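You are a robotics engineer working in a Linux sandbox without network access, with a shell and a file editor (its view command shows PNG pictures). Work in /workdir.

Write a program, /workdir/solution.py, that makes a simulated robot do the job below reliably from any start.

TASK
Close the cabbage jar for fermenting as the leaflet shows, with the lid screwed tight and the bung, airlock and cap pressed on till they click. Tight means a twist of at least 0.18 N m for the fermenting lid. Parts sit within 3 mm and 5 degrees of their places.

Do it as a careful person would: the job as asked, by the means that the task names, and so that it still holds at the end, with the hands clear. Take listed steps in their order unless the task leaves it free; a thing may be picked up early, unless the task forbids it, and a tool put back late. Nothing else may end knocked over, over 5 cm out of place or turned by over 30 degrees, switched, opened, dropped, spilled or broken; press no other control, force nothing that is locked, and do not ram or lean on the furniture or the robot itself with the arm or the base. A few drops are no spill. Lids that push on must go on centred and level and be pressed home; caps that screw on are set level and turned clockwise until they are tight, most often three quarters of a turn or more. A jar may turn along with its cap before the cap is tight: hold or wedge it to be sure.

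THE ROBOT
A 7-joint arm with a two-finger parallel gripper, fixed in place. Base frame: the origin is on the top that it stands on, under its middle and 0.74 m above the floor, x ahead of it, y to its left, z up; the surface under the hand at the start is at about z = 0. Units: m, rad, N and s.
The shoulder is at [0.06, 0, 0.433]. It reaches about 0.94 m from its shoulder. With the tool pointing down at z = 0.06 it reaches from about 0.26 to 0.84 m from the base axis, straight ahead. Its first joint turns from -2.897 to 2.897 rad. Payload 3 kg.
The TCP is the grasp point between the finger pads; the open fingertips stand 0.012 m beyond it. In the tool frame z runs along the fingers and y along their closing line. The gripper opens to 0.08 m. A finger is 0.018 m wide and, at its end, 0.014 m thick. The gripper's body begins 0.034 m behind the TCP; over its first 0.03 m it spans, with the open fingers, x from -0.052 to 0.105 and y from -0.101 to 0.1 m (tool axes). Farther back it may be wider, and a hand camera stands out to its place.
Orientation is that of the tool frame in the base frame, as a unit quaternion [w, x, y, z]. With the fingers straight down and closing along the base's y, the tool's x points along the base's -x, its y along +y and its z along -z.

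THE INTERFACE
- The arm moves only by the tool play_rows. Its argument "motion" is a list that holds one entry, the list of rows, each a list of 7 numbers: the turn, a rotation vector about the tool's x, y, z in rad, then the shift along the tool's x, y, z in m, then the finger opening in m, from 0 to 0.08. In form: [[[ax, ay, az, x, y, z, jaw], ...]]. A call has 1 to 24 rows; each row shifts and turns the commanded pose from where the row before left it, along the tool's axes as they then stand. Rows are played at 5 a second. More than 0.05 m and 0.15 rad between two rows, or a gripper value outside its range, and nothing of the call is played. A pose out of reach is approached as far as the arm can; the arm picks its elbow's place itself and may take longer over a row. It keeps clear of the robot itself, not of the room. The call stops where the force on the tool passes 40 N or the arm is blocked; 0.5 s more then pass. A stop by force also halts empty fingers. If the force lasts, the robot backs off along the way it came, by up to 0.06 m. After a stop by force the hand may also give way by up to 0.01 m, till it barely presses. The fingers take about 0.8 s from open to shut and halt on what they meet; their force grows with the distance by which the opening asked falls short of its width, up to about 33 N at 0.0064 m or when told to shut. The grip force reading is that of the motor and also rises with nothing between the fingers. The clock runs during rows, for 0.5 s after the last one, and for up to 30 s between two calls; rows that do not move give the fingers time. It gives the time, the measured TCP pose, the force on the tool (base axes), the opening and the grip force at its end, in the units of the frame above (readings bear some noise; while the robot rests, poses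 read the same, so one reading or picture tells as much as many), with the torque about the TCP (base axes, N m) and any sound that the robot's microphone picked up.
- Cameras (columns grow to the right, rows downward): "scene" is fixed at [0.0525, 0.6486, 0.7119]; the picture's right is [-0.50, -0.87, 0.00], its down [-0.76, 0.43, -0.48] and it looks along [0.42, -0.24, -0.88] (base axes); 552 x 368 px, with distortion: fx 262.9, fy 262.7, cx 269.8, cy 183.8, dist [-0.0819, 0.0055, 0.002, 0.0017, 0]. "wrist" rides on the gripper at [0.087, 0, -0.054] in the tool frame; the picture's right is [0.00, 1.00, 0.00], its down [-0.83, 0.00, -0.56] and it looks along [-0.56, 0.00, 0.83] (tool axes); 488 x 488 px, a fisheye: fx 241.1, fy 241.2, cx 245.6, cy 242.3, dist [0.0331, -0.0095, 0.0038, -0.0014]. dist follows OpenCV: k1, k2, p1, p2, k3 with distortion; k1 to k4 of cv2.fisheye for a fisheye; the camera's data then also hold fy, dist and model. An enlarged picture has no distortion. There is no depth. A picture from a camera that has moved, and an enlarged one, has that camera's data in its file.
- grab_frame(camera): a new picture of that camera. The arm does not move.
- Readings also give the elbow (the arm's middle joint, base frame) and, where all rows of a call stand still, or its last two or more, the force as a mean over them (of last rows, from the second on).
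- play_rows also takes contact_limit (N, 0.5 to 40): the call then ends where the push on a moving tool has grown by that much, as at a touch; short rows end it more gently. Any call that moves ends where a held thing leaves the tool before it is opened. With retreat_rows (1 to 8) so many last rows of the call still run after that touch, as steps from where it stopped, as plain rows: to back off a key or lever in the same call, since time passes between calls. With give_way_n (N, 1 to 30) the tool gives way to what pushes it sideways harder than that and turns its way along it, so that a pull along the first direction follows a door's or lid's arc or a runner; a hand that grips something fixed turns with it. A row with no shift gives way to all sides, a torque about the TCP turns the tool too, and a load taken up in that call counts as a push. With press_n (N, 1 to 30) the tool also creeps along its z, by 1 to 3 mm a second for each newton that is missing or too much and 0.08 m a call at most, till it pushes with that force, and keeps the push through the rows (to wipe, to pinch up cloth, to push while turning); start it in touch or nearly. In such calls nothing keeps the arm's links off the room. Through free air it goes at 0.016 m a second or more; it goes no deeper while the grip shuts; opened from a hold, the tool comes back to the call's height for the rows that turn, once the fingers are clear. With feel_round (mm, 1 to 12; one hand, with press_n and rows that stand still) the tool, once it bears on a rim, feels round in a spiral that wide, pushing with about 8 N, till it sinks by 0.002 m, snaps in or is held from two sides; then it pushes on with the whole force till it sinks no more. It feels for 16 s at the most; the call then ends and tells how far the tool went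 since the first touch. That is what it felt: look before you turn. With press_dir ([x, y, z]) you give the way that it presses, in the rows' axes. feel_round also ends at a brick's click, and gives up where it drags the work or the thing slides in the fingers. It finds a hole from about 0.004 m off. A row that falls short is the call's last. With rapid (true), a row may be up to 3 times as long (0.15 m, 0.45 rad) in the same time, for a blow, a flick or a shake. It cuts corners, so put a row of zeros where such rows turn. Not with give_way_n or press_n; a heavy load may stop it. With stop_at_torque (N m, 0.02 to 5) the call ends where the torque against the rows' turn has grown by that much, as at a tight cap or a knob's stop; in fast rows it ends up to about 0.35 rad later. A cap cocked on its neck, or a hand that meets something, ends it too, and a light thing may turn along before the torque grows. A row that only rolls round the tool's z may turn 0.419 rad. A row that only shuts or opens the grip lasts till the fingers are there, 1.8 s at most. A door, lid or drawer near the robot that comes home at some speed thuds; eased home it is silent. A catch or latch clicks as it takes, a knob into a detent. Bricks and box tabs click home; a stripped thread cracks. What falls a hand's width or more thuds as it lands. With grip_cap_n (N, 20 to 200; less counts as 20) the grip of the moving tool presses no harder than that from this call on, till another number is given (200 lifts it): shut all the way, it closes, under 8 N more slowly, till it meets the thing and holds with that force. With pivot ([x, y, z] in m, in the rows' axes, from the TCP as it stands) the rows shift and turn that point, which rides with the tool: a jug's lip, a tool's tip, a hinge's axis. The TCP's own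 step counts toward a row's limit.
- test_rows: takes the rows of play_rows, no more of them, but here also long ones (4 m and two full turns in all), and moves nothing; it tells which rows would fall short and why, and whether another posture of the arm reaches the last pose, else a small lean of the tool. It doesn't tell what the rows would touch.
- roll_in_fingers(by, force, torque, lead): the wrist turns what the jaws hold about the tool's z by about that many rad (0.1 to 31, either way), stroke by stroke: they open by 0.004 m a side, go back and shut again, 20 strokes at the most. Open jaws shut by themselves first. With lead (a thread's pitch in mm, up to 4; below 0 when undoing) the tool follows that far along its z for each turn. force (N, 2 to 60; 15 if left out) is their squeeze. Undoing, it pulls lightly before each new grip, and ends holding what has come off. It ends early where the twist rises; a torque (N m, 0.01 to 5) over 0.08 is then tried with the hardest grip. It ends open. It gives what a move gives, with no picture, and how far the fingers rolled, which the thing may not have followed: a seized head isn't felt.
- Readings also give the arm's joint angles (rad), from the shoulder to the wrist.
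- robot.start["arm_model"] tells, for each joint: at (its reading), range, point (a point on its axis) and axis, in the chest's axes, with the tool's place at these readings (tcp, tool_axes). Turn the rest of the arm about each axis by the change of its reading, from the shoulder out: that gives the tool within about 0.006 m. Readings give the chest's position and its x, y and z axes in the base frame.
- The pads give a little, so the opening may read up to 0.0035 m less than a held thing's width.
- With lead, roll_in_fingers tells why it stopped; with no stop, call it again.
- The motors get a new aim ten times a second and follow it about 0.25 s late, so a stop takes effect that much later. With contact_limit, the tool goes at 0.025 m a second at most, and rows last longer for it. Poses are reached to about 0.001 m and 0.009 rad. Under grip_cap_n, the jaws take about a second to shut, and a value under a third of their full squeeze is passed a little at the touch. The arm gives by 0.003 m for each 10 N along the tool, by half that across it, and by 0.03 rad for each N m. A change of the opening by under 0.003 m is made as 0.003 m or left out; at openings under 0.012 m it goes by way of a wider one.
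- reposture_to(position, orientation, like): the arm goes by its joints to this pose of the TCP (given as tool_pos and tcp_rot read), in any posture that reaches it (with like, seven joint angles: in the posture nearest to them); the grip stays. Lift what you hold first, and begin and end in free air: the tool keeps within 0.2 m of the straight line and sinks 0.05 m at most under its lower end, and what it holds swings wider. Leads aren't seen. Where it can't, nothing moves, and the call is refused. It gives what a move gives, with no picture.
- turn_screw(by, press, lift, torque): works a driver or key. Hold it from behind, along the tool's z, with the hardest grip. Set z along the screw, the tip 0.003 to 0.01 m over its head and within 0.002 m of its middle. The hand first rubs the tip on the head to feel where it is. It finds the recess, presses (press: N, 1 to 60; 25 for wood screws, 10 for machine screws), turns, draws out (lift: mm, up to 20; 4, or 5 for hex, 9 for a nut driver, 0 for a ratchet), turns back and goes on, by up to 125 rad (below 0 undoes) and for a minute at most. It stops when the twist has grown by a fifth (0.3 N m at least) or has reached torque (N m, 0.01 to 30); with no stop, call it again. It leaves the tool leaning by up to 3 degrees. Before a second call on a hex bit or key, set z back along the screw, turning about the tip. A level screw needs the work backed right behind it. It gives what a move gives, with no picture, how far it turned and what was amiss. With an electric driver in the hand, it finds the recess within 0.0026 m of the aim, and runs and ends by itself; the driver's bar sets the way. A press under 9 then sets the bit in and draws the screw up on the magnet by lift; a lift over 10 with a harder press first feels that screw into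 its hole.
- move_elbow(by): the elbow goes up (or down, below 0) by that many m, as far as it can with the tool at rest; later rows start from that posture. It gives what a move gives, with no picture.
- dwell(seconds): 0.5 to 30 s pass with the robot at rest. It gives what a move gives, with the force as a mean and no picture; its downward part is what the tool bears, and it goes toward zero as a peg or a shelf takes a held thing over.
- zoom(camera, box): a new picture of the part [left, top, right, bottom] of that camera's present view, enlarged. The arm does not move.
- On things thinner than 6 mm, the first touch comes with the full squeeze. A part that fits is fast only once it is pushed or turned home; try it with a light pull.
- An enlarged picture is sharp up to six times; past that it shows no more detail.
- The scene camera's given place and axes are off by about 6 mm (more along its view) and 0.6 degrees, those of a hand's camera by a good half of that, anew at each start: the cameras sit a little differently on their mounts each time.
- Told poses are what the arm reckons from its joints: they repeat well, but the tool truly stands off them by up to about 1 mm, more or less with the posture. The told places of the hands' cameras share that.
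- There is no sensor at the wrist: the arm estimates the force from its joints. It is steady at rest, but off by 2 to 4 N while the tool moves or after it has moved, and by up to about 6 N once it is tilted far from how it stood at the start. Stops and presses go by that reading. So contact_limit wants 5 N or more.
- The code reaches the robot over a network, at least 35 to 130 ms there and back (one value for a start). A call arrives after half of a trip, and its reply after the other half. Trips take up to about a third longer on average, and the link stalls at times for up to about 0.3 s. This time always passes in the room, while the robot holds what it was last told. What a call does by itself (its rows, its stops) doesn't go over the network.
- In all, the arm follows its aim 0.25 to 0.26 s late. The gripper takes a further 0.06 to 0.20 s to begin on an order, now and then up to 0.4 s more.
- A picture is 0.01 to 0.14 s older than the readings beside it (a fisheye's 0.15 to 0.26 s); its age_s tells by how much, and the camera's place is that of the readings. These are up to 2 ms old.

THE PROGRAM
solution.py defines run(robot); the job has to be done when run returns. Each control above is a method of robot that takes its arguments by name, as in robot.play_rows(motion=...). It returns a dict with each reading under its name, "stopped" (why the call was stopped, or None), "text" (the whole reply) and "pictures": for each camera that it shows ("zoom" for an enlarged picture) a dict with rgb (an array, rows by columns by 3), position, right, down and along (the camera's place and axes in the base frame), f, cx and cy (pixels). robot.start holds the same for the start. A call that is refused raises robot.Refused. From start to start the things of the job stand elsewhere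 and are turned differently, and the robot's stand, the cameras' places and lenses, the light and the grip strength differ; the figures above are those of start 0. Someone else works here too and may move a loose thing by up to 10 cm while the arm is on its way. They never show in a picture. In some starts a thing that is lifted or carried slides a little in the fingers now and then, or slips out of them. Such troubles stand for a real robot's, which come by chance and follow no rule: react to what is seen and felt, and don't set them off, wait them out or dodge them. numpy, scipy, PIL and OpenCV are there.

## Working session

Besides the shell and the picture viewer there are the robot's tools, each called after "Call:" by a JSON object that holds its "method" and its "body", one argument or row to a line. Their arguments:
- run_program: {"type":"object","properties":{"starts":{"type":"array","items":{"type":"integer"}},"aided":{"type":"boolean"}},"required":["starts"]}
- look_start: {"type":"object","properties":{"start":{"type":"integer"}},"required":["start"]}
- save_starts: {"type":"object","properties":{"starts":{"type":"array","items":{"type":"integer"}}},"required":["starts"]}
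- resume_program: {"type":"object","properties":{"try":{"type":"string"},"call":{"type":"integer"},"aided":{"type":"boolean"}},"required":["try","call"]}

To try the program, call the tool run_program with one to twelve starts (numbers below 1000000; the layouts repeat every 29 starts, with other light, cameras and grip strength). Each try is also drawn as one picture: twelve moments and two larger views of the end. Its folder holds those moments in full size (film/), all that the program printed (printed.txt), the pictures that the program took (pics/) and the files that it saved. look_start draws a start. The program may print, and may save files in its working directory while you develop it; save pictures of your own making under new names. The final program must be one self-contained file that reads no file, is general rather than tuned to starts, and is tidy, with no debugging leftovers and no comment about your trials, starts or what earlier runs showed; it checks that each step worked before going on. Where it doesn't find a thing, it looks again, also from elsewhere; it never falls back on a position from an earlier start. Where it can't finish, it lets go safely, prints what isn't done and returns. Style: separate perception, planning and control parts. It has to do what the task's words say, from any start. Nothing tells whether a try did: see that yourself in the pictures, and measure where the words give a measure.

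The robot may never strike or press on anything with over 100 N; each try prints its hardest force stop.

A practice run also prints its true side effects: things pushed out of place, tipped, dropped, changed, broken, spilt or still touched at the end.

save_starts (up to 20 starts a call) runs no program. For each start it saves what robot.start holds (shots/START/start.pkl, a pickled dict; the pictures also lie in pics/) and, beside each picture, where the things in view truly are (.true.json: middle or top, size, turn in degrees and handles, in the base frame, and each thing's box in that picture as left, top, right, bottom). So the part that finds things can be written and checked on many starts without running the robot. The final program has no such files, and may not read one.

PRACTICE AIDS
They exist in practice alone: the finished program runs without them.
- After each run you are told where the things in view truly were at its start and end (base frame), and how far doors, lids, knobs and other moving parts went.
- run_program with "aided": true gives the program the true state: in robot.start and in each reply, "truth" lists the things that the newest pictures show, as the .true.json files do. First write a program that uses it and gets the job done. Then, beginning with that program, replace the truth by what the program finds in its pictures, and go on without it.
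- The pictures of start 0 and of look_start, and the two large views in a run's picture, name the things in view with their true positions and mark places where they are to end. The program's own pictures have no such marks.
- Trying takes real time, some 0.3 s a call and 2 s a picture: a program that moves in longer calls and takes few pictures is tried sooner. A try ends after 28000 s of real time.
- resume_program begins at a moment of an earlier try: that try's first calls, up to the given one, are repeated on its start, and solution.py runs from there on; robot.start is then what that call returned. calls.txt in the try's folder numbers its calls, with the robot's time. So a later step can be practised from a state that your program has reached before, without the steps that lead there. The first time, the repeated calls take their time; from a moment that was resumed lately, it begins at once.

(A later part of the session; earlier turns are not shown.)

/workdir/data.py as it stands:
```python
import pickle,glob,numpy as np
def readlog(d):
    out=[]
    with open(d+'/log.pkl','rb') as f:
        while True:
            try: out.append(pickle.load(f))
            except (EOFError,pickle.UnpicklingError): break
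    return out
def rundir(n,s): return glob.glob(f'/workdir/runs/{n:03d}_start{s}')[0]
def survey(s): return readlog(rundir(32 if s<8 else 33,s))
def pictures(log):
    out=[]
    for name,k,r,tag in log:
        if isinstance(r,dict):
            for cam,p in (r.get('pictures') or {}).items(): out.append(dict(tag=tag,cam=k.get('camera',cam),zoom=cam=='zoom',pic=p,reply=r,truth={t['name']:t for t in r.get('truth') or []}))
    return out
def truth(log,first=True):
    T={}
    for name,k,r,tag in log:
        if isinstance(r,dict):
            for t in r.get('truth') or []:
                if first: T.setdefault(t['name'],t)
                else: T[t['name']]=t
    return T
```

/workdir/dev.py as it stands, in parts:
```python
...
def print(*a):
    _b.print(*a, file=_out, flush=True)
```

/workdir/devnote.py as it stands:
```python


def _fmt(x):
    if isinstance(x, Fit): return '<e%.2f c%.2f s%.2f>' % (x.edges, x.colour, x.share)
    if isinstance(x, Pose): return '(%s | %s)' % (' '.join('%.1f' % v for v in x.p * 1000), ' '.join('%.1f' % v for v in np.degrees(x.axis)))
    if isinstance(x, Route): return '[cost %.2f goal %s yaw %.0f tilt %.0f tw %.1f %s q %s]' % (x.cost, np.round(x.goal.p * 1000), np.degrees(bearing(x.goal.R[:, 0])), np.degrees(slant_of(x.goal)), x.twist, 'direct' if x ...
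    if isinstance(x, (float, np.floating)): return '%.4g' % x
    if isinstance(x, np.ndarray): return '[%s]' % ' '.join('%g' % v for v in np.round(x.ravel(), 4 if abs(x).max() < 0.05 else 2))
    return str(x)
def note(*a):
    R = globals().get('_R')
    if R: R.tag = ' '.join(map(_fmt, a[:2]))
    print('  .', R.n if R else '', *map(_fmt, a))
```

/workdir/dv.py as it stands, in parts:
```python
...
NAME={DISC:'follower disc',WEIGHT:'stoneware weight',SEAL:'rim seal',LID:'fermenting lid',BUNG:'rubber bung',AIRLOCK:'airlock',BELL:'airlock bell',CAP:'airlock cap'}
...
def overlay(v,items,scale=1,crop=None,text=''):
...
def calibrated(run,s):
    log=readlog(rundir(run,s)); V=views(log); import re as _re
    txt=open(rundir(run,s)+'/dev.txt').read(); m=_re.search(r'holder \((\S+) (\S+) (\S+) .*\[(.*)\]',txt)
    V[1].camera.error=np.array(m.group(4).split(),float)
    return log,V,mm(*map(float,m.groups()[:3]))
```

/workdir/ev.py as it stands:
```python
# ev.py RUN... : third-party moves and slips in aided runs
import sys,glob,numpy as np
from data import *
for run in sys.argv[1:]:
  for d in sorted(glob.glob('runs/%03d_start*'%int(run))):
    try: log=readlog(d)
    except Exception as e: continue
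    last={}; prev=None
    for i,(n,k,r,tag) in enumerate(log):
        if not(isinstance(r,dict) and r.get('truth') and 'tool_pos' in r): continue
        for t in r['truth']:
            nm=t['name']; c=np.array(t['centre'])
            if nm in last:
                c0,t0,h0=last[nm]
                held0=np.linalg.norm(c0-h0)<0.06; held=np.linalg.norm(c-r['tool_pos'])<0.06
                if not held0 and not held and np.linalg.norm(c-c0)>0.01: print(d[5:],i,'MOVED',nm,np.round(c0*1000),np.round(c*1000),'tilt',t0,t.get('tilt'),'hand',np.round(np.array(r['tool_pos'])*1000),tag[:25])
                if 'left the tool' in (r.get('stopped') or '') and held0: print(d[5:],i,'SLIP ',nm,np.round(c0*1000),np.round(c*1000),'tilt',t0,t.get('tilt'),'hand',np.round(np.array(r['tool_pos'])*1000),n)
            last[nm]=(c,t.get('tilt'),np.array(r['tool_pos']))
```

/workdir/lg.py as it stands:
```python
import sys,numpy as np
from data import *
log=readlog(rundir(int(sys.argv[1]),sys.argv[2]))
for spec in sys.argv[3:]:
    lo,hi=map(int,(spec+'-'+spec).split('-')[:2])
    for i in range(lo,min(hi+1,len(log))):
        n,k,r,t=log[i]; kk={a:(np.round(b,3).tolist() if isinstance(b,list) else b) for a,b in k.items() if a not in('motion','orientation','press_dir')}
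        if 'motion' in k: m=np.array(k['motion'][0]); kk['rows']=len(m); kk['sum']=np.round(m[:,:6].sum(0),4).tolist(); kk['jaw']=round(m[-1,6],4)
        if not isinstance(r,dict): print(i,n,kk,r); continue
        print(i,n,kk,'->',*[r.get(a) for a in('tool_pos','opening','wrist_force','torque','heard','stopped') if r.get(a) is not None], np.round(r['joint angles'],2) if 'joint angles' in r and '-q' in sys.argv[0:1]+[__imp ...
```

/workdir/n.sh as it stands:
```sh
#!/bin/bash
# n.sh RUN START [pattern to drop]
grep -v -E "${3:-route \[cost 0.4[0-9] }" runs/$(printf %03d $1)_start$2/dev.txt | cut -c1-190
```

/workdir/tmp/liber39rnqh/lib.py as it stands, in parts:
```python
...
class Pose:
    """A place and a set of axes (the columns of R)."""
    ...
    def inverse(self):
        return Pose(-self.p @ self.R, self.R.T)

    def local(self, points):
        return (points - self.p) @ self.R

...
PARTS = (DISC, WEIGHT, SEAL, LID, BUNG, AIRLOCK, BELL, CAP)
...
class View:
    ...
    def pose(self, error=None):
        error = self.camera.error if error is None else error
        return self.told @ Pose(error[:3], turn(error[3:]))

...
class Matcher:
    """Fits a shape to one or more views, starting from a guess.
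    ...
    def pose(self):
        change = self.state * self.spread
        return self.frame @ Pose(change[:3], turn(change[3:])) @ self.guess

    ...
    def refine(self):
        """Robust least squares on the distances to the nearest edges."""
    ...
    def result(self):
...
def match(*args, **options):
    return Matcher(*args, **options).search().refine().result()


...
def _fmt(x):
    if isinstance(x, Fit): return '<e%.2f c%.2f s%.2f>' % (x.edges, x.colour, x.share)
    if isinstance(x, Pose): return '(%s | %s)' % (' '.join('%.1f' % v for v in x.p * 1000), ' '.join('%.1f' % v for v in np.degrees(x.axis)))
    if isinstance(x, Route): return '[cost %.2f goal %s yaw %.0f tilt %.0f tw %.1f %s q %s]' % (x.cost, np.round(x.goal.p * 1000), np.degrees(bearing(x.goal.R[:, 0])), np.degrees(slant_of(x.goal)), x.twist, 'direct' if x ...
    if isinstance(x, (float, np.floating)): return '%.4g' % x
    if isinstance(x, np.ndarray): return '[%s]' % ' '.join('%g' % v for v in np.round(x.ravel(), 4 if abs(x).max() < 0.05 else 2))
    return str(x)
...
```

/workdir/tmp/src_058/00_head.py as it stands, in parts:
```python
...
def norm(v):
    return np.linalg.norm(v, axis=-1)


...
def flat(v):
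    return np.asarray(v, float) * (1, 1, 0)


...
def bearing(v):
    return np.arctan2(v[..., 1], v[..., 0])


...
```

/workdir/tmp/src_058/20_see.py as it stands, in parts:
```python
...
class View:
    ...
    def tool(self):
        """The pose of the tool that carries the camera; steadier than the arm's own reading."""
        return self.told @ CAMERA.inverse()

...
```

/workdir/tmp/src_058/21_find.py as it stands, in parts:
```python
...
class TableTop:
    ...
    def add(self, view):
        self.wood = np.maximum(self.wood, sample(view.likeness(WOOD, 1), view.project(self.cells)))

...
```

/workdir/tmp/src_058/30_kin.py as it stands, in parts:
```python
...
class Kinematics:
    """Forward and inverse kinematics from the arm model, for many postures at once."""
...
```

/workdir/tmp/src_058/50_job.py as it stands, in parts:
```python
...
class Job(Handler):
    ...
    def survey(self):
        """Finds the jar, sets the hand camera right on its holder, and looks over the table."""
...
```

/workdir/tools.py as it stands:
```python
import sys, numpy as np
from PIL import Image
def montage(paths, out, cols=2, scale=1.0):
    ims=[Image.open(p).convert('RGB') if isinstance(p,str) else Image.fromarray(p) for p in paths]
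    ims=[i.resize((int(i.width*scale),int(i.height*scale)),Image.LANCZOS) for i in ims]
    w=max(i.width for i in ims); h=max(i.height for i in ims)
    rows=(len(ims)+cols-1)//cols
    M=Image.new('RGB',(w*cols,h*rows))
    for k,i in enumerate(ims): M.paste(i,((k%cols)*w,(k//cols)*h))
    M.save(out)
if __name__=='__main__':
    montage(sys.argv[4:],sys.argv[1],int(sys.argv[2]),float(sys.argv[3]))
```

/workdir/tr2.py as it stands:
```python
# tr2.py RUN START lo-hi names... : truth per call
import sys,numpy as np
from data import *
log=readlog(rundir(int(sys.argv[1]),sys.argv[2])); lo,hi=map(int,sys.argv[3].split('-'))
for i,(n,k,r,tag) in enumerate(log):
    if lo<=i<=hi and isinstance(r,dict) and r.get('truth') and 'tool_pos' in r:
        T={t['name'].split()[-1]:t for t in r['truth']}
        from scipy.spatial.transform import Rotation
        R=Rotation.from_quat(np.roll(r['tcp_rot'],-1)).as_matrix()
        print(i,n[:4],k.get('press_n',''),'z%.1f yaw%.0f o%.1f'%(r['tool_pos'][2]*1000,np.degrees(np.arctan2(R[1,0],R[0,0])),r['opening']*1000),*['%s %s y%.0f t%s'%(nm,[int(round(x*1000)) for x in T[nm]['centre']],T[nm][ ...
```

```bash
cd /workdir && for s in 10; do ./n.sh 59 $s | cut -c1-170 | head -60; done; python ev.py 59 | cut -c1-170
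```

```text
  . 16 route [cost 1.51 goal [304. 194. 343.] yaw -46 tilt 0 tw 0.0 direct q [ 0.7 -0.6  0.   2.9  0.   0.9 -1.7]]
  . 19 route [cost 1.51 goal [304. 194. 343.] yaw -136 tilt 0 tw 0.0 direct q [ 0.7 -0.6  0.   2.9  0.   0.9 -0.1]]
  . 22 route [cost 1.51 goal [304. 194. 343.] yaw 134 tilt 0 tw 0.0 direct q [ 0.7 -0.6  0.   2.9  0.   0.9  1.5]]
  . 25 calibrated 3 6 [np.float64(0.17623997345033046), np.float64(0.140256595563725)]
  . 25 neck <e0.66 c0.00 s1.00> (0.1 0.1 -0.8 | 0.0 0.0 57.3)
  . 25 holder (254.6 160.2 0.3 | 0.0 0.0 57.3) [0.0031 0.0014 -0.0077 -0.002 0.0024 -0.0011]
  . 25 ===== follower disc
  . 25 route [cost 3.56 goal [ 86. 273.  41.] yaw 90 tilt -15 tw 0.0 direct q [ 1.5 -0.5  0.   2.8 -0.   1.1 -3.2]]
  . 33 close look follower disc <e0.90 c0.71 s1.00> 0.0<e0.90 c0.71 s1.00>
  . 33 correction 0.001577 0 0.01468
  . 37 gripped follower disc 0.0117 38.6 [-0.0006 -0 -0.0003]
  . 39 route [cost 2.28 goal [255. 160. 136.] yaw -15 tilt -15 tw 0.0 direct q [-0.4 -0.9  0.9  2.7  0.8  1.5 -2.9]]
  . 41 refused [0.3 0.19 0.37] it found no way there; nothing moved
  . 41 route [cost 2.44 goal [255. 160. 136.] yaw -15 tilt -15 tw 0.0 direct q [-0.5 -0.8  1.   2.6  0.8  1.4 -2.9]]
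  . 43 refused [0.34 0.21 0.37] it found no way there; nothing moved
  . 43 route [cost 2.52 goal [255. 160. 136.] yaw -15 tilt -15 tw 0.0 direct q [-0.7 -0.7  0.9  2.6  0.7  1.4 -3.1]]
  . 44 refused [0.38 0.13 0.37] it found no way there; nothing moved
follower disc: the hand finds no clear way
  . 44 route [cost 0.52 goal [ 28. 386.  41.] yaw 45 tilt -15 tw 0.0 direct q [ 1.4 -0.3  0.1  2.5  0.2  1.1 -2.5]]
  . 55 route [cost 2.19 goal [ 28. 386.  41.] yaw -90 tilt 7 tw 0.0 direct q [ 1.6 -0.3  0.   2.6  0.   1.   0.1]]
  . 63 close look follower disc <e0.85 c0.97 s1.00> 0.0<e0.84 c0.97 s1.00>
  . 63 correction 0.001106 0 0.05
  . 67 gripped follower disc 0.011 38.9 [0.0002 -0.0005 0.0009]
  . 69 route [cost 2.20 goal [255. 160. 136.] yaw -120 tilt 7 tw 0.0 direct q [ 1.9 -1.3 -1.1  2.7 -0.9  1.6  0.5]]
  . 72 test_rows would fall short: row 5, 6, 7, 8 (row 5: the arm would meet the robot's body; short by 0.006 m and 0.0 rad; another posture of the arm reaches the last p
  . 72 route [cost 2.24 goal [255. 160. 136.] yaw -120 tilt 7 tw 0.0 direct q [ 1.9 -1.2 -1.1  2.7 -0.9  1.6  0.5]]
  . 74 test_rows would fall short: row 5, 6, 7, 8 (row 5: the arm would meet the robot's body; short by 0.006 m and 0.0 rad; another posture of the arm reaches the last p
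  . 74 route [cost 2.36 goal [255. 160. 136.] yaw -135 tilt 7 tw 0.0 direct q [ 1.9 -1.2 -1.1  2.7 -0.9  1.5  0.7]]
  . 76 test_rows would fall short: row 5, 6, 7, 8 (row 5: the arm would meet the robot's body; short by 0.007 m and 0.0 rad; another posture of the arm reaches the last p
  . 76 route [cost 2.36 goal [255. 160. 136.] yaw -120 tilt 7 tw 0.0 direct q [ 2.1 -1.2 -1.2  2.5 -1.   1.6  0.5]]
  . 78 test_rows would fall short: row 5, 6, 7, 8 (row 5: the arm would meet the robot's body; short by 0.01 m and 0.0 rad; another posture of the arm reaches the last po
  . 78 route [cost 2.39 goal [255. 160. 136.] yaw -135 tilt 7 tw 0.0 direct q [ 1.9 -1.2 -1.1  2.7 -0.9  1.5  0.7]]
  . 80 test_rows would fall short: row 5, 6, 7, 8 (row 5: the arm would meet the robot's body; short by 0.004 m and 0.0 rad; another posture of the arm reaches the last p
  . 80 route [cost 2.40 goal [255. 160. 136.] yaw -120 tilt 7 tw 0.0 direct q [ 2.1 -1.2 -1.2  2.5 -1.   1.6  0.5]]
  . 82 test_rows would fall short: row 5, 6, 7, 8 (row 5: the arm would meet the robot's body; short by 0.01 m and 0.0 rad; another posture of the arm reaches the last po
  . 82 route [cost 2.41 goal [255. 160. 136.] yaw -135 tilt 7 tw 0.0 direct q [ 1.9 -1.2 -1.1  2.7 -0.9  1.5  0.7]]
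  . 84 test_rows would fall short: row 5, 6, 7, 8 (row 5: the arm would meet the robot's body; short by 0.004 m and 0.0 rad; another posture of the arm reaches the last p
  . 84 route [cost 2.44 goal [255. 160. 136.] yaw -120 tilt 7 tw 0.0 direct q [ 2.3 -1.1 -1.2  2.5 -0.9  1.5  0.7]]
  . 86 test_rows would fall short: row 5, 6, 7, 8 (row 5: the arm would meet the robot's body; short by 0.006 m and 0.0 rad; another posture of the arm reaches the last p
  . 86 route [cost 2.44 goal [255. 160. 136.] yaw -120 tilt 7 tw 0.0 direct q [ 1.8 -1.2 -1.2  2.5 -1.   1.6  0.2]]
  . 88 test_rows would fall short: row 5, 6, 7, 8 (row 5: the arm would meet the robot's body; short by 0.006 m and 0.0 rad; another posture of the arm reaches the last p
  . 88 route [cost 2.48 goal [255. 160. 136.] yaw -120 tilt 7 tw 0.0 direct q [ 2.3 -1.1 -1.2  2.5 -0.9  1.5  0.7]]
  . 90 test_rows would fall short: row 5, 6, 7, 8 (row 5: the arm would meet the robot's body; short by 0.006 m and 0.0 rad; another posture of the arm reaches the last p
follower disc: the hand finds no clear way
  . 101 route [cost 2.19 goal [ 28. 386.  41.] yaw -90 tilt 7 tw 0.0 direct q [ 1.6 -0.3  0.   2.6  0.   1.   0.1]]
  . 109 close look follower disc <e0.10 c0.02 s1.00>
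  . 113 route [cost 2.57 goal [-19. 343.  41.] yaw 60 tilt -7 tw 0.0 direct q [ 2.2 -0.4 -0.5  2.7 -0.1  0.9 -2.3]]
  . 121 close look follower disc <e0.96 c0.75 s1.00> 0.0<e0.96 c0.75 s1.00>
  . 121 correction 0.001279 0 0.04926
  . 125 gripped follower disc 0.0117 39.3 [0.0004 0.0001 -0.0003]
  . 127 route [cost 2.20 goal [255. 160. 136.] yaw 60 tilt -7 tw 0.0 direct q [ 1.9 -1.3 -1.1  2.7 -0.9  1.6 -2.7]]
  . 129 test_rows would fall short: row 5, 6, 7, 8 (row 5: the arm would meet the robot's body; short by 0.005 m and 0.0 rad; another posture of the arm reaches the last 
  . 129 route [cost 2.22 goal [255. 160. 136.] yaw 45 tilt -7 tw 0.0 direct q [ 1.9 -1.2 -1.1  2.7 -0.9  1.5 -2.5]]
  . 131 test_rows would fall short: row 5, 6, 7, 8 (row 5: the arm would meet the robot's body; short by 0.004 m and 0.0 rad; another posture of the arm reaches the last 
  . 131 route [cost 2.24 goal [255. 160. 136.] yaw 45 tilt -7 tw 0.0 direct q [ 1.9 -1.2 -1.1  2.7 -0.9  1.5 -2.5]]
  . 133 test_rows would fall short: row 5, 6, 7, 8 (row 5: the arm would meet the robot's body; short by 0.004 m and 0.0 rad; another posture of the arm reaches the last 
  . 133 route [cost 2.24 goal [255. 160. 136.] yaw 60 tilt -7 tw 0.0 direct q [ 1.9 -1.3 -1.1  2.7 -0.9  1.6 -2.7]]
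  . 135 test_rows would fall short: row 5, 6, 7, 8 (row 5: the arm would meet the robot's body; short by 0.006 m and 0.0 rad; another posture of the arm reaches the last 
  . 135 route [cost 2.26 goal [255. 160. 136.] yaw 45 tilt -7 tw 0.0 direct q [ 1.9 -1.2 -1.1  2.7 -0.9  1.5 -2.5]]
  . 137 test_rows would fall short: row 5, 6, 7, 8 (row 5: the arm would meet the robot's body; short by 0.004 m and 0.0 rad; another posture of the arm reaches the last 
059_start10 107 MOVED follower disc [ 29. 387.  25.] [-19. 344.  25.] tilt 0 0 hand [ 28. 393.  96.] route [cost 2.19 goal [ 2
059_start11 130 MOVED rim seal [617. 163.   6.] [555. 161.   6.] tilt 0 0 hand [655. 163.  49.] correction 0.002246
059_start11 131 MOVED rim seal [555. 161.   6.] [522. 161.   6.] tilt 0 0 hand [655. 163.  24.] correction 0.002246
059_start12 254 MOVED airlock [398. -50.  17.] [323. -49.  17.] tilt 90 90 hand [405. -56.  71.] route [cost 4.33 goal [39
059_start13 220 SLIP  rim seal [ 361. -255.  146.] [ 361. -256.  146.] tilt 0 1 hand [ 360. -255.  189.] play_rows
059_start13 220 SLIP  fermenting lid [ 360. -255.  151.] [ 360. -256.  151.] tilt 0 1 hand [ 360. -255.  189.] play_rows
059_start13 220 SLIP  rubber bung [ 360. -255.  173.] [ 360. -256.  174.] tilt 0 0 hand [ 360. -255.  189.] play_rows
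059_start13 291 SLIP  airlock [550. -65.  17.] [583. -60.  17.] tilt 90 90 hand [609. -64.  56.] play_rows
059_start14 243 SLIP  rubber bung [405. 194.  11.] [405. 195.  11.] tilt 0 1 hand [406. 194.  25.] play_rows
059_start9 241 MOVED airlock [ 277. -277.   17.] [ 258. -223.   17.] tilt 90 90 hand [ 279. -281.   70.] route [cost 3.12 goal [ 2
059_start9 275 SLIP  airlock [448. 330. 109.] [406. 387.  43.] tilt 90 159 hand [439. 340.  87.] play_rows
059_start9 276 MOVED airlock [406. 387.  43.] [409. 372.  40.] tilt 159 180 hand [439. 340.  87.] route [cost 0.46 goal [42
```

View /workdir/runs/059_start10/film.png

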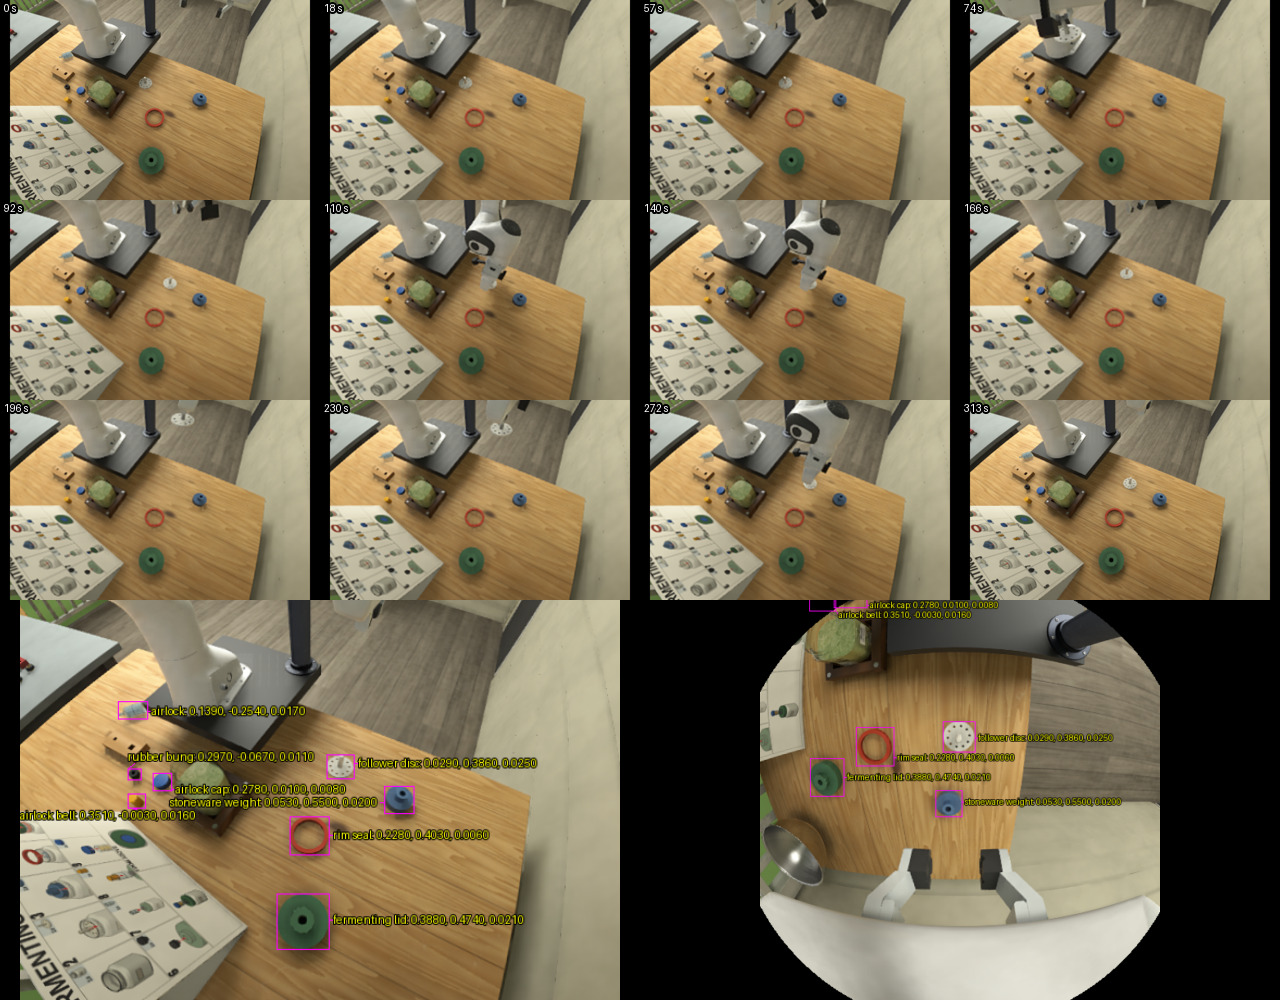

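```bash
cd /workdir && python - <<'E'
from t8 import *
log=readlog(rundir(59,10)); k=Kinematics(log[0][2])
np.set_printoptions(precision=3,suppress=True,linewidth=150)
print(k.low,k.high,k.rest); print(k.points); print(k.axes); print(k.tool.p)
seen=set()
for n,a,r,t in log:
    if n=='test_rows' and 'every' not in r['text']:
        s=r['text'][:600]
        if s[:60] not in seen: seen.add(s[:60]); print(s)
for s in range(15):
    T=truth(survey(s)); 
    print(s,*['%s %.0f'%(nm.split()[-1][:4],1000*norm(flat(T[nm]['centre'])-k.foot)) for nm in ['cabbage jar']+list(NAME.values())], 'az %.0f'%np.degrees(bearing(flat(T['cabbage jar']['centre'])-k.foot)))
E
```

```text
[-2.862 -1.728 -2.862  0.105 -2.862 -0.576 -3.648] [2.862 1.728 2.862 3.037 2.862 3.124 2.077] [ 1.082 -0.316  0.501  2.479  0.184  0.95   1.454]
[[ 0.06  -0.     0.433]
 [ 0.06  -0.     0.433]
 [ 0.014 -0.087  0.733]
 [ 0.011 -0.007  0.756]
 [ 0.038  0.351  0.598]
 [ 0.038  0.351  0.598]
 [ 0.049  0.439  0.491]]
[[ 0.     0.     1.   ]
 [-0.883  0.47   0.   ]
 [-0.146 -0.274  0.951]
 [-0.989  0.009 -0.149]
 [ 0.095  0.808 -0.582]
 [-0.993  0.117 -0.   ]
 [ 0.     0.    -1.   ]]
[0.049 0.439 0.391]
would fall short: row 5, 6, 7, 8 (row 5: the arm would meet the robot's body; short by 0.006 m and 0.0 rad; another posture of the arm reaches the last pose)
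would fall short: row 6, 7, 8 (row 6: the arm would meet the robot's body; short by 0.025 m and 0.0 rad; another posture of the arm reaches the last pose)
0 jar 500 disc 604 weig 812 seal 788 lid 480 bung 355 airl 504 bell 409 cap 430 az 67
1 jar 433 disc 585 weig 685 seal 821 lid 456 bung 286 airl 338 bell 151 cap 320 az 30
2 jar 304 disc 287 weig 422 seal 598 lid 639 bung 357 airl 406 bell 186 cap 286 az 1
3 jar 469 disc 558 weig 788 seal 831 lid 688 bung 419 airl 350 bell 121 cap 312 az 18
4 jar 325 disc 470 weig 441 seal 705 lid 591 bung 230 airl 204 bell 267 cap 375 az 53
5 jar 403 disc 528 weig 568 seal 589 lid 823 bung 309 airl 220 bell 308 cap 277 az -83
6 jar 342 disc 236 weig 791 seal 383 lid 645 bung 308 airl 400 bell 336 cap 339 az 7
7 jar 402 disc 360 weig 607 seal 804 lid 644 bung 294 airl 215 bell 354 cap 239 az 21
8 jar 496 disc 753 weig 497 seal 838 lid 688 bung 363 airl 280 bell 516 cap 234 az 26
9 jar 382 disc 604 weig 539 seal 806 lid 405 bung 306 airl 352 bell 170 cap 351 az 11
10 jar 252 disc 275 weig 550 seal 437 lid 577 bung 246 airl 266 bell 291 cap 218 az 39
11 jar 462 disc 837 weig 608 seal 580 lid 753 bung 413 airl 384 bell 325 cap 298 az -13
12 jar 433 disc 569 weig 841 seal 753 lid 591 bung 400 airl 342 bell 213 cap 285 az 30
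13 jar 394 disc 554 weig 731 seal 481 lid 687 bung 370 airl 377 bell 270 cap 382 az -40
14 jar 469 disc 571 weig 572 seal 783 lid 657 bung 396 airl 204 bell 358 cap 338 az 18
```

```bash
cd /workdir && ./n.sh 59 11 | sed -n '/===== bung/,$p' | cut -c1-170 | head -50; python tr2.py 59 11 215-281 bung lid | cut -c1-130 | awk 'NR%2==0' | head -40
```

```text
  . 226 ===== bung
  . 226 route [cost 0.86 goal [470.  30.  25.] yaw 90 tilt 0 tw 0.0 direct q [ 0.1 -0.3 -0.   2.6 -0.   0.8  1.6]]
  . 234 close look bung <e1.00 c0.93 s1.00> 0.0<e1.00 c0.93 s1.00> 1.1<e0.40 c0.73 s1.00> 3.1<e0.38 c0.67 s1.00>
  . 234 correction 0.002269 0 0.03654
  . 238 gripped bung 0.0226 3.7 [0.0005 -0.0001 -0.0002]
  . 240 route [cost 0.57 goal [ 510. -105.  188.] yaw -135 tilt 0 tw -1.8 direct q [ 0.1 -0.2 -0.4  2.5 -0.1  0.8 -1. ]]
  . 246 in hand bung <e0.75 c0.92 s0.77> shift [-3.72 0.18 2.15] turn [-0.2 -0.5 -0]
  . 250 at mouth [-0.53 -0.56 12.09] 0.002982
  . 253 pressed 10 [0.22 -0 6.49] [-4.1, 1.8, 9.0] False
  . 254 pressed 15 [1.02 0.5 6.09] [-2.7, 2.7, 13.1] False
  . 255 pressed 20 [2.32 1.6 5.09] [-1.4, 7.7, 18.4] False
  . 256 pressed 25 [4.32 3.7 0.69] [1.8, 12.5, 22.2] False
  . 257 pressed 30 [4.62 3.8 -1.31] [-0.1, 15.8, 28.9] False
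  . 258 eased [3.82 3.4 -0.81] [5.8, 12.5, 8.6]
  . 258 lowered [3.77 3.45 -0.81] [5.8, 12.5, 8.6] False
  . 262 in hand bung <e0.31 c0.59 s1.00> shift [-11.62 0.25 -6.3] turn [-0.04 -12.83 -0.01]
bung: the bung does not show on the jar
  . 268 route [cost 1.56 goal [ 510. -105.  343.] yaw 45 tilt 0 tw 0.0 direct q [-0.9 -0.2  0.7  2.5  0.1  0.8  2. ]]
  . 271 on jar bung <e0.38 c0.87 s1.00> (1.5 2.2 1.8 | 0.6 0.7 57.3)
  . 274 route [cost 0.81 goal [ 467. -102.  400.] yaw 15 tilt -6 tw 0.0 direct q [ 0.6 -0.4 -0.8  2.4 -0.4  1.1 -3.3]]
bung: the hand finds no clear way
bung: the hand finds no clear way
bung: the hand finds no clear way
bung: the hand finds no clear way
Stopped: the bung could not be put on. Not done: bung, airlock, bell, cap.
  . 281 cpu 71.88
216 play 6 z169.9 yaw95 o43.3 bung [472, 31, 11] y-48 t0 lid [510, -105, 151] y52 t0 
218 play  z169.8 yaw95 o56.2 bung [472, 31, 11] y-48 t0 lid [510, -105, 151] y52 t0 
220 play  z373.6 yaw95 o56.2 bung [472, 31, 11] y-48 t0 lid [510, -105, 151] y52 t0 
222 dwel  z343.0 yaw-135 o56.2 bung [472, 31, 11] y-48 t0 lid [510, -105, 151] y52 t0 
225 dwel  z343.0 yaw45 o56.2 bung [472, 31, 11] y-48 t0 lid [510, -105, 151] y52 t0 
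229 dwel  z342.0 yaw90 o56.2 bung [472, 31, 11] y-48 t0 lid [510, -105, 151] y52 t0 
232 play  z80.8 yaw90 o41.4 bung [472, 31, 11] y-48 t0 lid [510, -105, 151] y52 t0 
235 play  z58.0 yaw90 o41.4 bung [472, 31, 11] y-48 t0 lid [510, -105, 151] y52 t0 
237 play  z24.8 yaw90 o41.4 bung [472, 31, 11] y-48 t0 lid [510, -105, 151] y52 t0 
239 play  z79.7 yaw90 o22.6 bung [472, 31, 66] y-48 t0 lid [510, -105, 151] y52 t0 
241 repo  z355.1 yaw-135 o22.6 bung [510, -105, 341] y87 t0 lid [510, -105, 151] y52 t0 
244 play  z214.2 yaw-135 o22.6 bung [509, -105, 200] y87 t1 lid [510, -105, 151] y52 t0 
247 play  z210.3 yaw-135 o23.7 bung [507, -107, 196] y87 t0 lid [510, -105, 151] y52 t0 
249 play  z204.6 yaw-135 o24.4 bung [508, -108, 190] y87 t0 lid [510, -105, 151] y52 t0 
251 play  z196.6 yaw-135 o24.4 bung [507, -108, 182] y87 t1 lid [510, -105, 151] y52 t0 
253 play 10 z196.6 yaw-135 o24.1 bung [507, -108, 182] y87 t1 lid [510, -105, 151] y52 t0 
255 play 20 z195.2 yaw-135 o24.1 bung [509, -107, 181] y86 t10 lid [510, -105, 151] y52 t0 
257 play 30 z188.8 yaw-135 o24.1 bung [511, -105, 179] y88 t27 lid [510, -105, 151] y52 t0 
259 play  z189.2 yaw-135 o41.1 bung [510, -104, 179] y87 t30 lid [510, -105, 151] y52 t0 
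261 dwel  z188.0 yaw-135 o41.1 bung [510, -104, 179] y87 t30 lid [510, -105, 151] y52 t0 
264 play  z215.3 yaw-135 o41.1 bung [510, -104, 179] y87 t30 lid [510, -105, 151] y52 t0 
266 repo  z343.0 yaw-135 o41.1 bung [510, -104, 179] y87 t30 lid [510, -105, 151] y52 t0 
269 repo  z343.2 yaw45 o41.1 bung [510, -104, 179] y87 t30 lid [510, -105, 151] y52 t0 
272 repo  z400.5 yaw166 o41.1 bung [510, -104, 179] y87 t30 lid [510, -105, 151] y52 t0 
275 repo  z400.0 yaw14 o41.1 bung [510, -104, 179] y87 t30 lid [510, -105, 151] y52 t0 
278 play  z400.1 yaw14 o41.1 bung [510, -104, 179] y87 t30 lid [510, -105, 151] y52 t0 
280 play  z400.1 yaw14 o41.1 bung [510, -104, 179] y87 t30 lid [510, -105, 151] y52 t0 
```

```bash
cd /workdir && python lg.py 59 11 238 244-258 | cut -c1-230; cat > t32.py <<'E'
from dv import *
from lib import _fmt
run,s,n=map(int,sys.argv[1:4]); part=[p for p in PARTS if p.name.endswith(sys.argv[4])][0]
log,V,h=calibrated(run,s)
v=[v for v in V if v.n==n][0]
T={}
for e in log[:n+1]:
    if isinstance(e[2],dict):
        for t in e[2].get('truth') or []: T[t['name']]=t
c=np.array(T[NAME[part]]['centre']); tp=Pose(c-Z*part.height/2)
hold=tp.inverse()@v.tool
print('true hold',hold.p*1000)
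tool=v.tool
fit=match([v],part.shape,tool@hold.inverse(),(0.003,0.0005,0.003,0.01,0.08,0.01),axes=tool.R,pivot=tool.p)
print(_fmt(fit),(tool.local(fit.pose.p)-hold.inverse().p)*1000)
f2=Matcher([v],part.shape,tool@hold.inverse(),(0.003,0.0005,0.003,0.01,0.08,0.01),axes=tool.R,pivot=tool.p).refine().result()
print(_fmt(f2),(tool.local(f2.pose.p)-hold.inverse().p)*1000)
ims=[v.rgb,overlay(v,[(part.shape,tp)]),overlay(v,[(part.shape,fit.pose)])]
cv2.imwrite('tmp/m1.png',np.hstack(ims)[...,::-1]); print(v.size)
E
python t32.py 59 11 246 bung
```

```text
238 play_rows {'rows': 1, 'sum': [0.0, 0.0, 0.0, 0.0, 0.0, 0.0], 'jaw': np.float64(0.0215)} -> [0.4728, 0.0307, 0.0248] 0.0226 [-0.5, 0.0, 1.8] [-0.09, -0.29, 0.34]  
244 play_rows {'rows': 2, 'sum': [-0.0024, 0.0026, 0.0039, 0.0011, -0.0008, 0.0201], 'jaw': np.float64(0.0215)} -> [0.5099, -0.1054, 0.2142] 0.0226 [0.0, 1.6, 0.7] [-0.18, 0.01, 0.12]  
245 dwell {'seconds': 0.5} -> [0.5097, -0.1052, 0.2142] 0.0226 [-0.1, 1.6, 0.6] [-0.17, -0.01, 0.12]  
246 zoom {'camera': 'wrist', 'box': [165, 231, 327, 393]} ->  
247 play_rows {'rows': 1, 'sum': [0.0125, 0.0083, 0.0047, 0.0035, -0.0002, 0.0037], 'jaw': np.float64(0.0215)} -> [0.5074, -0.1072, 0.2103] 0.0237 [-0.1, 0.9, 0.3] [0.1, -0.04, 0.28]  
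248 play_rows {'rows': 1, 'sum': [0.0, 0.0, 0.0, 0.0004, -0.0005, 0.0028], 'jaw': np.float64(0.0215)} -> [0.5077, -0.1079, 0.2076] 0.0244 [-0.5, 0.9, 0.3] [-0.15, -0.17, 0.2]  
249 play_rows {'rows': 1, 'sum': [0.0, 0.0, 0.0, 0.0001, 0.0001, 0.003], 'jaw': np.float64(0.0215)} -> [0.508, -0.108, 0.2046] 0.0244 [-0.7, 0.6, 0.8] [0.08, -0.33, 0.27]  
250 play_rows {'rows': 1, 'sum': [0.0, 0.0, 0.0, 0.0001, 0.0003, 0.0025], 'jaw': np.float64(0.0215)} -> [0.5069, -0.1084, 0.2022] 0.0244 [-1.0, 0.7, 0.3] [0.18, -0.1, 0.2]  
251 play_rows {'contact_limit': 10, 'rows': 12, 'sum': [0.0, 0.0, 0.0, -0.0004, 0.0, 0.0056], 'jaw': np.float64(0.0215)} -> [0.5072, -0.1079, 0.1966] 0.0244 [-1.5, 1.4, 1.9] [-0.04, -0.25, 0.15]  
252 play_rows {'rows': 1, 'sum': [0.0, 0.0, 0.0, 0.0, 0.0, 0.0], 'jaw': np.float64(0.0)} -> [0.5072, -0.1079, 0.1966] 0.0241 [-2.2, 1.2, 3.9] [-0.04, -0.23, 0.15]  
253 play_rows {'press_n': 10, 'rows': 8, 'sum': [0.0, 0.0, 0.0, 0.0, 0.0, 0.0], 'jaw': np.float64(0.0)} -> [0.5076, -0.1078, 0.1966] 0.0241 [-4.1, 1.8, 9.0] [-0.05, -0.19, 0.15]  
254 play_rows {'press_n': 15, 'rows': 8, 'sum': [0.0, 0.0, 0.0, 0.0, 0.0, 0.0], 'jaw': np.float64(0.0)} -> [0.5084, -0.1073, 0.1962] 0.0241 [-2.7, 2.7, 13.1] [0.0, -0.2, 0.2]  
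255 play_rows {'press_n': 20, 'rows': 8, 'sum': [0.0, 0.0, 0.0, 0.0, 0.0, 0.0], 'jaw': np.float64(0.0)} -> [0.5097, -0.1062, 0.1952] 0.0241 [-1.4, 7.7, 18.4] [-0.07, -0.23, 0.15]  
256 play_rows {'press_n': 25, 'rows': 8, 'sum': [0.0, 0.0, 0.0, 0.0, 0.0, 0.0], 'jaw': np.float64(0.0)} -> [0.5117, -0.1041, 0.1908] 0.0241 [1.8, 12.5, 22.2] [-0.04, -0.17, 0.29]  
257 play_rows {'press_n': 30, 'rows': 8, 'sum': [0.0, 0.0, 0.0, 0.0, 0.0, 0.0], 'jaw': np.float64(0.0)} -> [0.512, -0.104, 0.1888] 0.0241 [-0.1, 15.8, 28.9] [0.05, -0.23, 0.25]  
258 play_rows {'rows': 1, 'sum': [0.0, 0.0, 0.0, -0.0001, -0.0001, -0.0087], 'jaw': np.float64(0.0)} -> [0.5112, -0.1044, 0.1893] 0.0241 [5.8, 12.5, 8.6] [0.02, -0.13, -0.03]  
true hold [ 0.78754775  0.25033644 24.46990692]
<e0.73 c0.87 s0.79> [-4.40890786  0.08408472  2.74911244]
<e0.56 c0.71 s0.75> [ 0.11110196 -0.26386527  0.04803227]
[488 488]
```

View /workdir/tmp/m1.png

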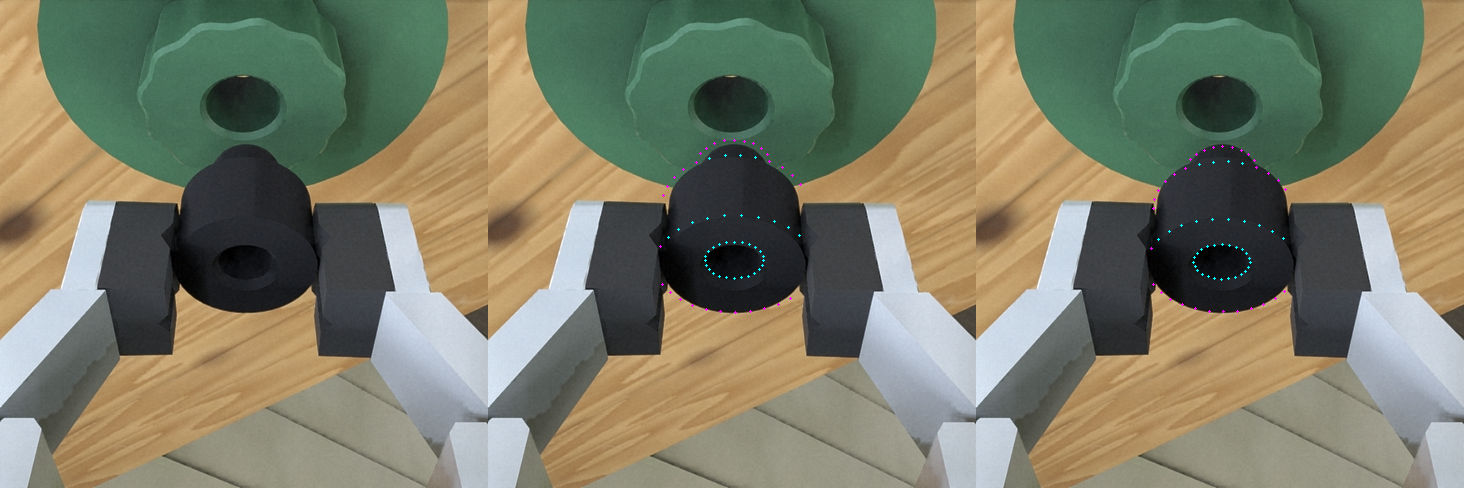

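```bash
cd /workdir && for p in bung "follower disc" weight "rim seal" lid airlock bell cap; do echo "== $p"; for d in runs/05[69]_start*; do grep -m1 -H "in hand $p <" $d/dev.txt | sed 's/runs\///; s/\/dev.txt: */ /; s/in hand//' | cut -c1-120; done; done; grep -A1 "gripped bung" runs/05[69]*/dev.txt | grep gripped | cut -c1-90
```

```text
== bung
056_start6 . 225  bung <e0.78 c0.90 s0.81> shift [-1.53 0.13 1.03] turn [0.01 -0.13 -0]
056_start7 . 220  bung <e0.58 c0.76 s0.88> shift [-0.07 0.18 -0.28] turn [0.04 0.19 -0]
056_start8 . 238  bung <e0.60 c0.73 s0.88> shift [-0.71 0.26 -0.28] turn [-0.08 -0.42 -0]
056_start9 . 215  bung <e0.69 c0.95 s0.83> shift [-0.49 0.21 0.81] turn [0.06 -0.2 -0.01]
059_start11 . 246  bung <e0.75 c0.92 s0.77> shift [-3.72 0.18 2.15] turn [-0.2 -0.5 -0]
059_start12 . 228  bung <e0.69 c0.81 s0.87> shift [-0.8 0.22 0.54] turn [-0.11 -0.04 0]
059_start13 . 200  bung <e0.62 c0.77 s0.87> shift [-0.05 0.16 0.35] turn [0.08 0.26 0]
059_start14 . 252  bung <e0.61 c0.82 s0.88> shift [0.3 0.36 -0.04] turn [-0.31 0.18 0]
059_start9 . 204  bung <e0.71 c0.94 s0.78> shift [-0.77 0.21 0.73] turn [0.02 -0.72 -0]
== follower disc
056_start6 . 47  follower disc <e0.86 c0.64 s0.82> shift [0.72 0.11 -0.03] turn [0.04 0.31 -0]
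056_start7 . 45  follower disc <e0.93 c0.77 s0.84> shift [0.49 0.13 -0.11] turn [0.09 0.18 -0]
056_start8 . 82  follower disc <e0.89 c0.93 s0.76> shift [-0.16 0.16 0.04] turn [0 0.09 -0]
056_start9 . 45  follower disc <e0.87 c0.64 s0.80> shift [0.71 0.12 4.86] turn [0.06 0.29 -0]
059_start11 . 69  follower disc <e0.87 c0.70 s0.82> shift [-0.42 0.07 -0.16] turn [0.21 -0.02 0]
059_start12 . 46  follower disc <e0.89 c0.83 s0.76> shift [-0.39 0.21 -0.14] turn [-0.15 -0.2 -0]
059_start13 . 45  follower disc <e0.85 c0.85 s0.79> shift [0.41 0.14 -0.29] turn [0.05 0.56 -0]
059_start14 . 45  follower disc <e0.80 c0.91 s0.77> shift [0.67 0.21 -0.34] turn [0.02 0.49 0]
059_start9 . 45  follower disc <e0.90 c0.58 s0.77> shift [-0.51 0.13 -0.32] turn [0.09 0.48 -0]
== weight
056_start6 . 106  weight <e0.93 c0.30 s0.78> shift [0.26 0.17 -0.54] turn [0.06 -0.24 -0]
056_start7 . 81  weight <e0.93 c0.45 s0.79> shift [-0.18 -0.09 -1.13] turn [0.41 -0.01 0]
056_start8 . 118  weight <e0.90 c0.62 s0.84> shift [-0.39 0.22 -0.29] turn [-0.07 0.04 0]
056_start9 . 93  weight <e0.90 c0.46 s0.80> shift [-0.62 -0.07 0.02] turn [0.41 -0.4 0]
059_start11 . 105  weight <e0.96 c0.52 s0.77> shift [0.67 0.14 -1.28] turn [0.07 0.34 -0]
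059_start12 . 105  weight <e0.94 c0.72 s0.84> shift [-0.39 0.1 0.18] turn [0.05 -0.06 0]
059_start13 . 83  weight <e0.93 c0.55 s0.83> shift [0.23 0.29 -0.21] turn [-0.17 -0.04 -0]
059_start14 . 81  weight <e0.96 c0.61 s0.76> shift [0.24 0.39 -0.67] turn [-0.26 0.01 0]
059_start9 . 81  weight <e0.94 c0.45 s0.77> shift [0.37 0.25 0.04] turn [-0.02 0.12 0]
== rim seal
056_start6 . 142  rim seal <e0.95 c0.97 s0.74> shift [-0.18 -0.43 -0.76] turn [0.28 -0.29 0.02]
056_start7 . 137  rim seal <e0.94 c0.97 s0.74> shift [-0.29 0.61 0.15] turn [0.01 -0.04 -0.1]
056_start8 . 154  rim seal <e0.91 c0.94 s0.71> shift [2.58 -0.25 0.2] turn [-0.17 0.21 -0.92]
056_start9 . 131  rim seal <e0.90 c0.97 s0.72> shift [0.26 0.68 -0.3] turn [0.03 0.16 0.06]
059_start11 . 160  rim seal <e0.93 c0.97 s0.73> shift [0.36 -0.29 -0.89] turn [-0.19 -0.26 -0.14]
059_start12 . 143  rim seal <e0.93 c0.96 s0.77> shift [-0.31 -0.56 -0.4] turn [0.02 0.19 0.13]
059_start13 . 119  rim seal <e0.88 c0.96 s0.75> shift [0.38 -0.28 -1.15] turn [-0.15 0.46 -0.09]
059_start14 . 159  rim seal <e0.95 c0.97 s0.75> shift [0.23 -0.27 -0.57] turn [-0.03 0.39 -0.04]
059_start9 . 119  rim seal <e0.93 c0.95 s0.76> shift [-0.2 0.88 4.68] turn [-0.1 0.09 -0.03]
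== lid
056_start6 . 176  lid <e0.92 c0.21 s0.85> shift [0.12 0.34 -0.88] turn [-0.24 0.38 0]
056_start7 . 171  lid <e0.97 c0.43 s0.84> shift [0.17 0.09 -0.15] turn [-0 0.43 0]
056_start8 . 188  lid <e0.78 c0.27 s0.90> shift [0.05 0.09 -0.45] turn [0.03 0.33 -0]
056_start9 . 165  lid <e0.92 c0.38 s0.86> shift [-0.39 0.16 6.16] turn [0.03 0.16 -0]
059_start11 . 196  lid <e0.85 c0.50 s0.90> shift [0.05 0.1 -0.57] turn [0.12 0.16 -0]
059_start12 . 177  lid <e0.83 c0.50 s0.90> shift [0.54 -0.02 -0.79] turn [0.19 0.23 -0]
059_start13 . 153  lid <e0.80 c0.51 s0.89> shift [-0.57 -0.11 0.2] turn [0.4 0.24 -0]
059_start14 . 203  lid <e0.79 c0.65 s0.90> shift [0.52 0.28 0.03] turn [-0.07 0.08 -0]
059_start9 . 153  lid <e0.92 c0.38 s0.89> shift [-0.24 0.07 3.77] turn [0.1 0.08 -0]
== airlock
056_start6 . 341  airlock <e0.76 c0.53 s0.80> shift [-0.62 0.03 0.85] turn [-0.01 -0.36 0.01]
056_start7 . 295  airlock <e0.87 c0.50 s0.79> shift [0.6 0.04 0.05] turn [-0.07 0.23 0.07]
056_start8 . 289  airlock <e0.81 c0.50 s0.80> shift [1.45 0.77 -0.07] turn [-0.4 0.17 0.38]
056_start9 . 362  airlock <e0.81 c0.63 s0.76> shift [0.39 0.39 0.19] turn [-0.25 0.42 0.24]
059_start12 . 289  airlock <e0.85 c0.43 s0.89> shift [-0.11 -0.06 -0.2] turn [0.06 0.16 -0.09]
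059_start13 . 317  airlock <e0.81 c0.51 s0.84> shift [-0.38 0.16 0.33] turn [-0.07 0.21 0.07]
059_start14 . 338  airlock <e0.76 c0.57 s0.85> shift [2.32 0.76 -0.08] turn [-0.36 1.24 0.43]
== bell
056_start6 . 390  bell <e0.94 c0.92 s0.80> shift [0.15 0.1 -0.53] turn [0.08 0.2 -0]
056_start7 . 343  bell <e0.96 c0.75 s0.83> shift [-0.57 -0.08 -0.63] turn [0.61 0.51 -0]
056_start8 . 337  bell <e0.88 c0.70 s0.84> shift [0.09 0.18 -0.25] turn [-0.01 -1.16 -0]
059_start12 . 342  bell <e0.96 c1.00 s0.79> shift [0.14 -0.04 0.05] turn [0.31 0.73 -0]
059_start13 . 366  bell <e0.88 c0.71 s0.79> shift [-1.25 0.2 0.19] turn [-0.07 0.53 0]
059_start14 . 388  bell <e0.97 c0.88 s0.81> shift [1.03 0.19 -0.98] turn [0.01 0.92 -0]
== cap
056_start6 . 426  cap <e0.83 c0.62 s0.88> shift [-1.38 0.2 2.65] turn [0.05 -0.65 0]
056_start7 . 377  cap <e0.84 c0.39 s0.87> shift [0.42 0.11 -0.9] turn [0.06 -0.29 -0.01]
056_start8 . 371  cap <e0.78 c0.85 s0.89> shift [-0.98 0.12 -0.11] turn [0.15 -0.86 -0.02]
059_start12 . 376  cap <e0.88 c0.88 s0.88> shift [0.71 0.2 0.39] turn [-0.1 0.2 0]
059_start13 . 402  cap <e0.86 c0.48 s0.86> shift [0.05 0.16 0.16] turn [0.19 -0.02 -0]
059_start14 . 422  cap <e0.92 c0.89 s0.89> shift [0.66 0.23 -0.62] turn [0.01 0.45 0]
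runs/056_start6/dev.txt:  . 217 gripped bung 0.0216 2.1 [0.0004 -0.0006 0.0003]
runs/056_start6/dev.txt:  . 255 gripped bung 0.023 7 [0.0001 -0 -0.0003]
runs/056_start7/dev.txt:  . 212 gripped bung 0.0226 2.9 [0.0005 -0.0006 -0.0002]
runs/056_start8/dev.txt:  . 230 gripped bung 0.0223 4.3 [-0.0004 -0 0.0002]
runs/056_start9/dev.txt:  . 207 gripped bung 0.0211 2.7 [0.0003 0.0002 0.0006]
runs/059_start11/dev.txt:  . 238 gripped bung 0.0226 3.7 [0.0005 -0.0001 -0.0002]
runs/059_start12/dev.txt:  . 220 gripped bung 0.0221 2.8 [-0.0004 0.0003 0.0005]
runs/059_start13/dev.txt:  . 192 gripped bung 0.022 3.7 [0.0001 -0.0005 0.0002]
runs/059_start13/dev.txt:  . 237 gripped bung 0.0243 12.5 [-0.0006 0.0009 0.0006]
runs/059_start14/dev.txt:  . 244 gripped bung 0.0209 6.7 [0.0002 -0.0002 0.0002]
runs/059_start9/dev.txt:  . 196 gripped bung 0.0211 3.3 [0.0003 -0.0002 -0.0001]
```

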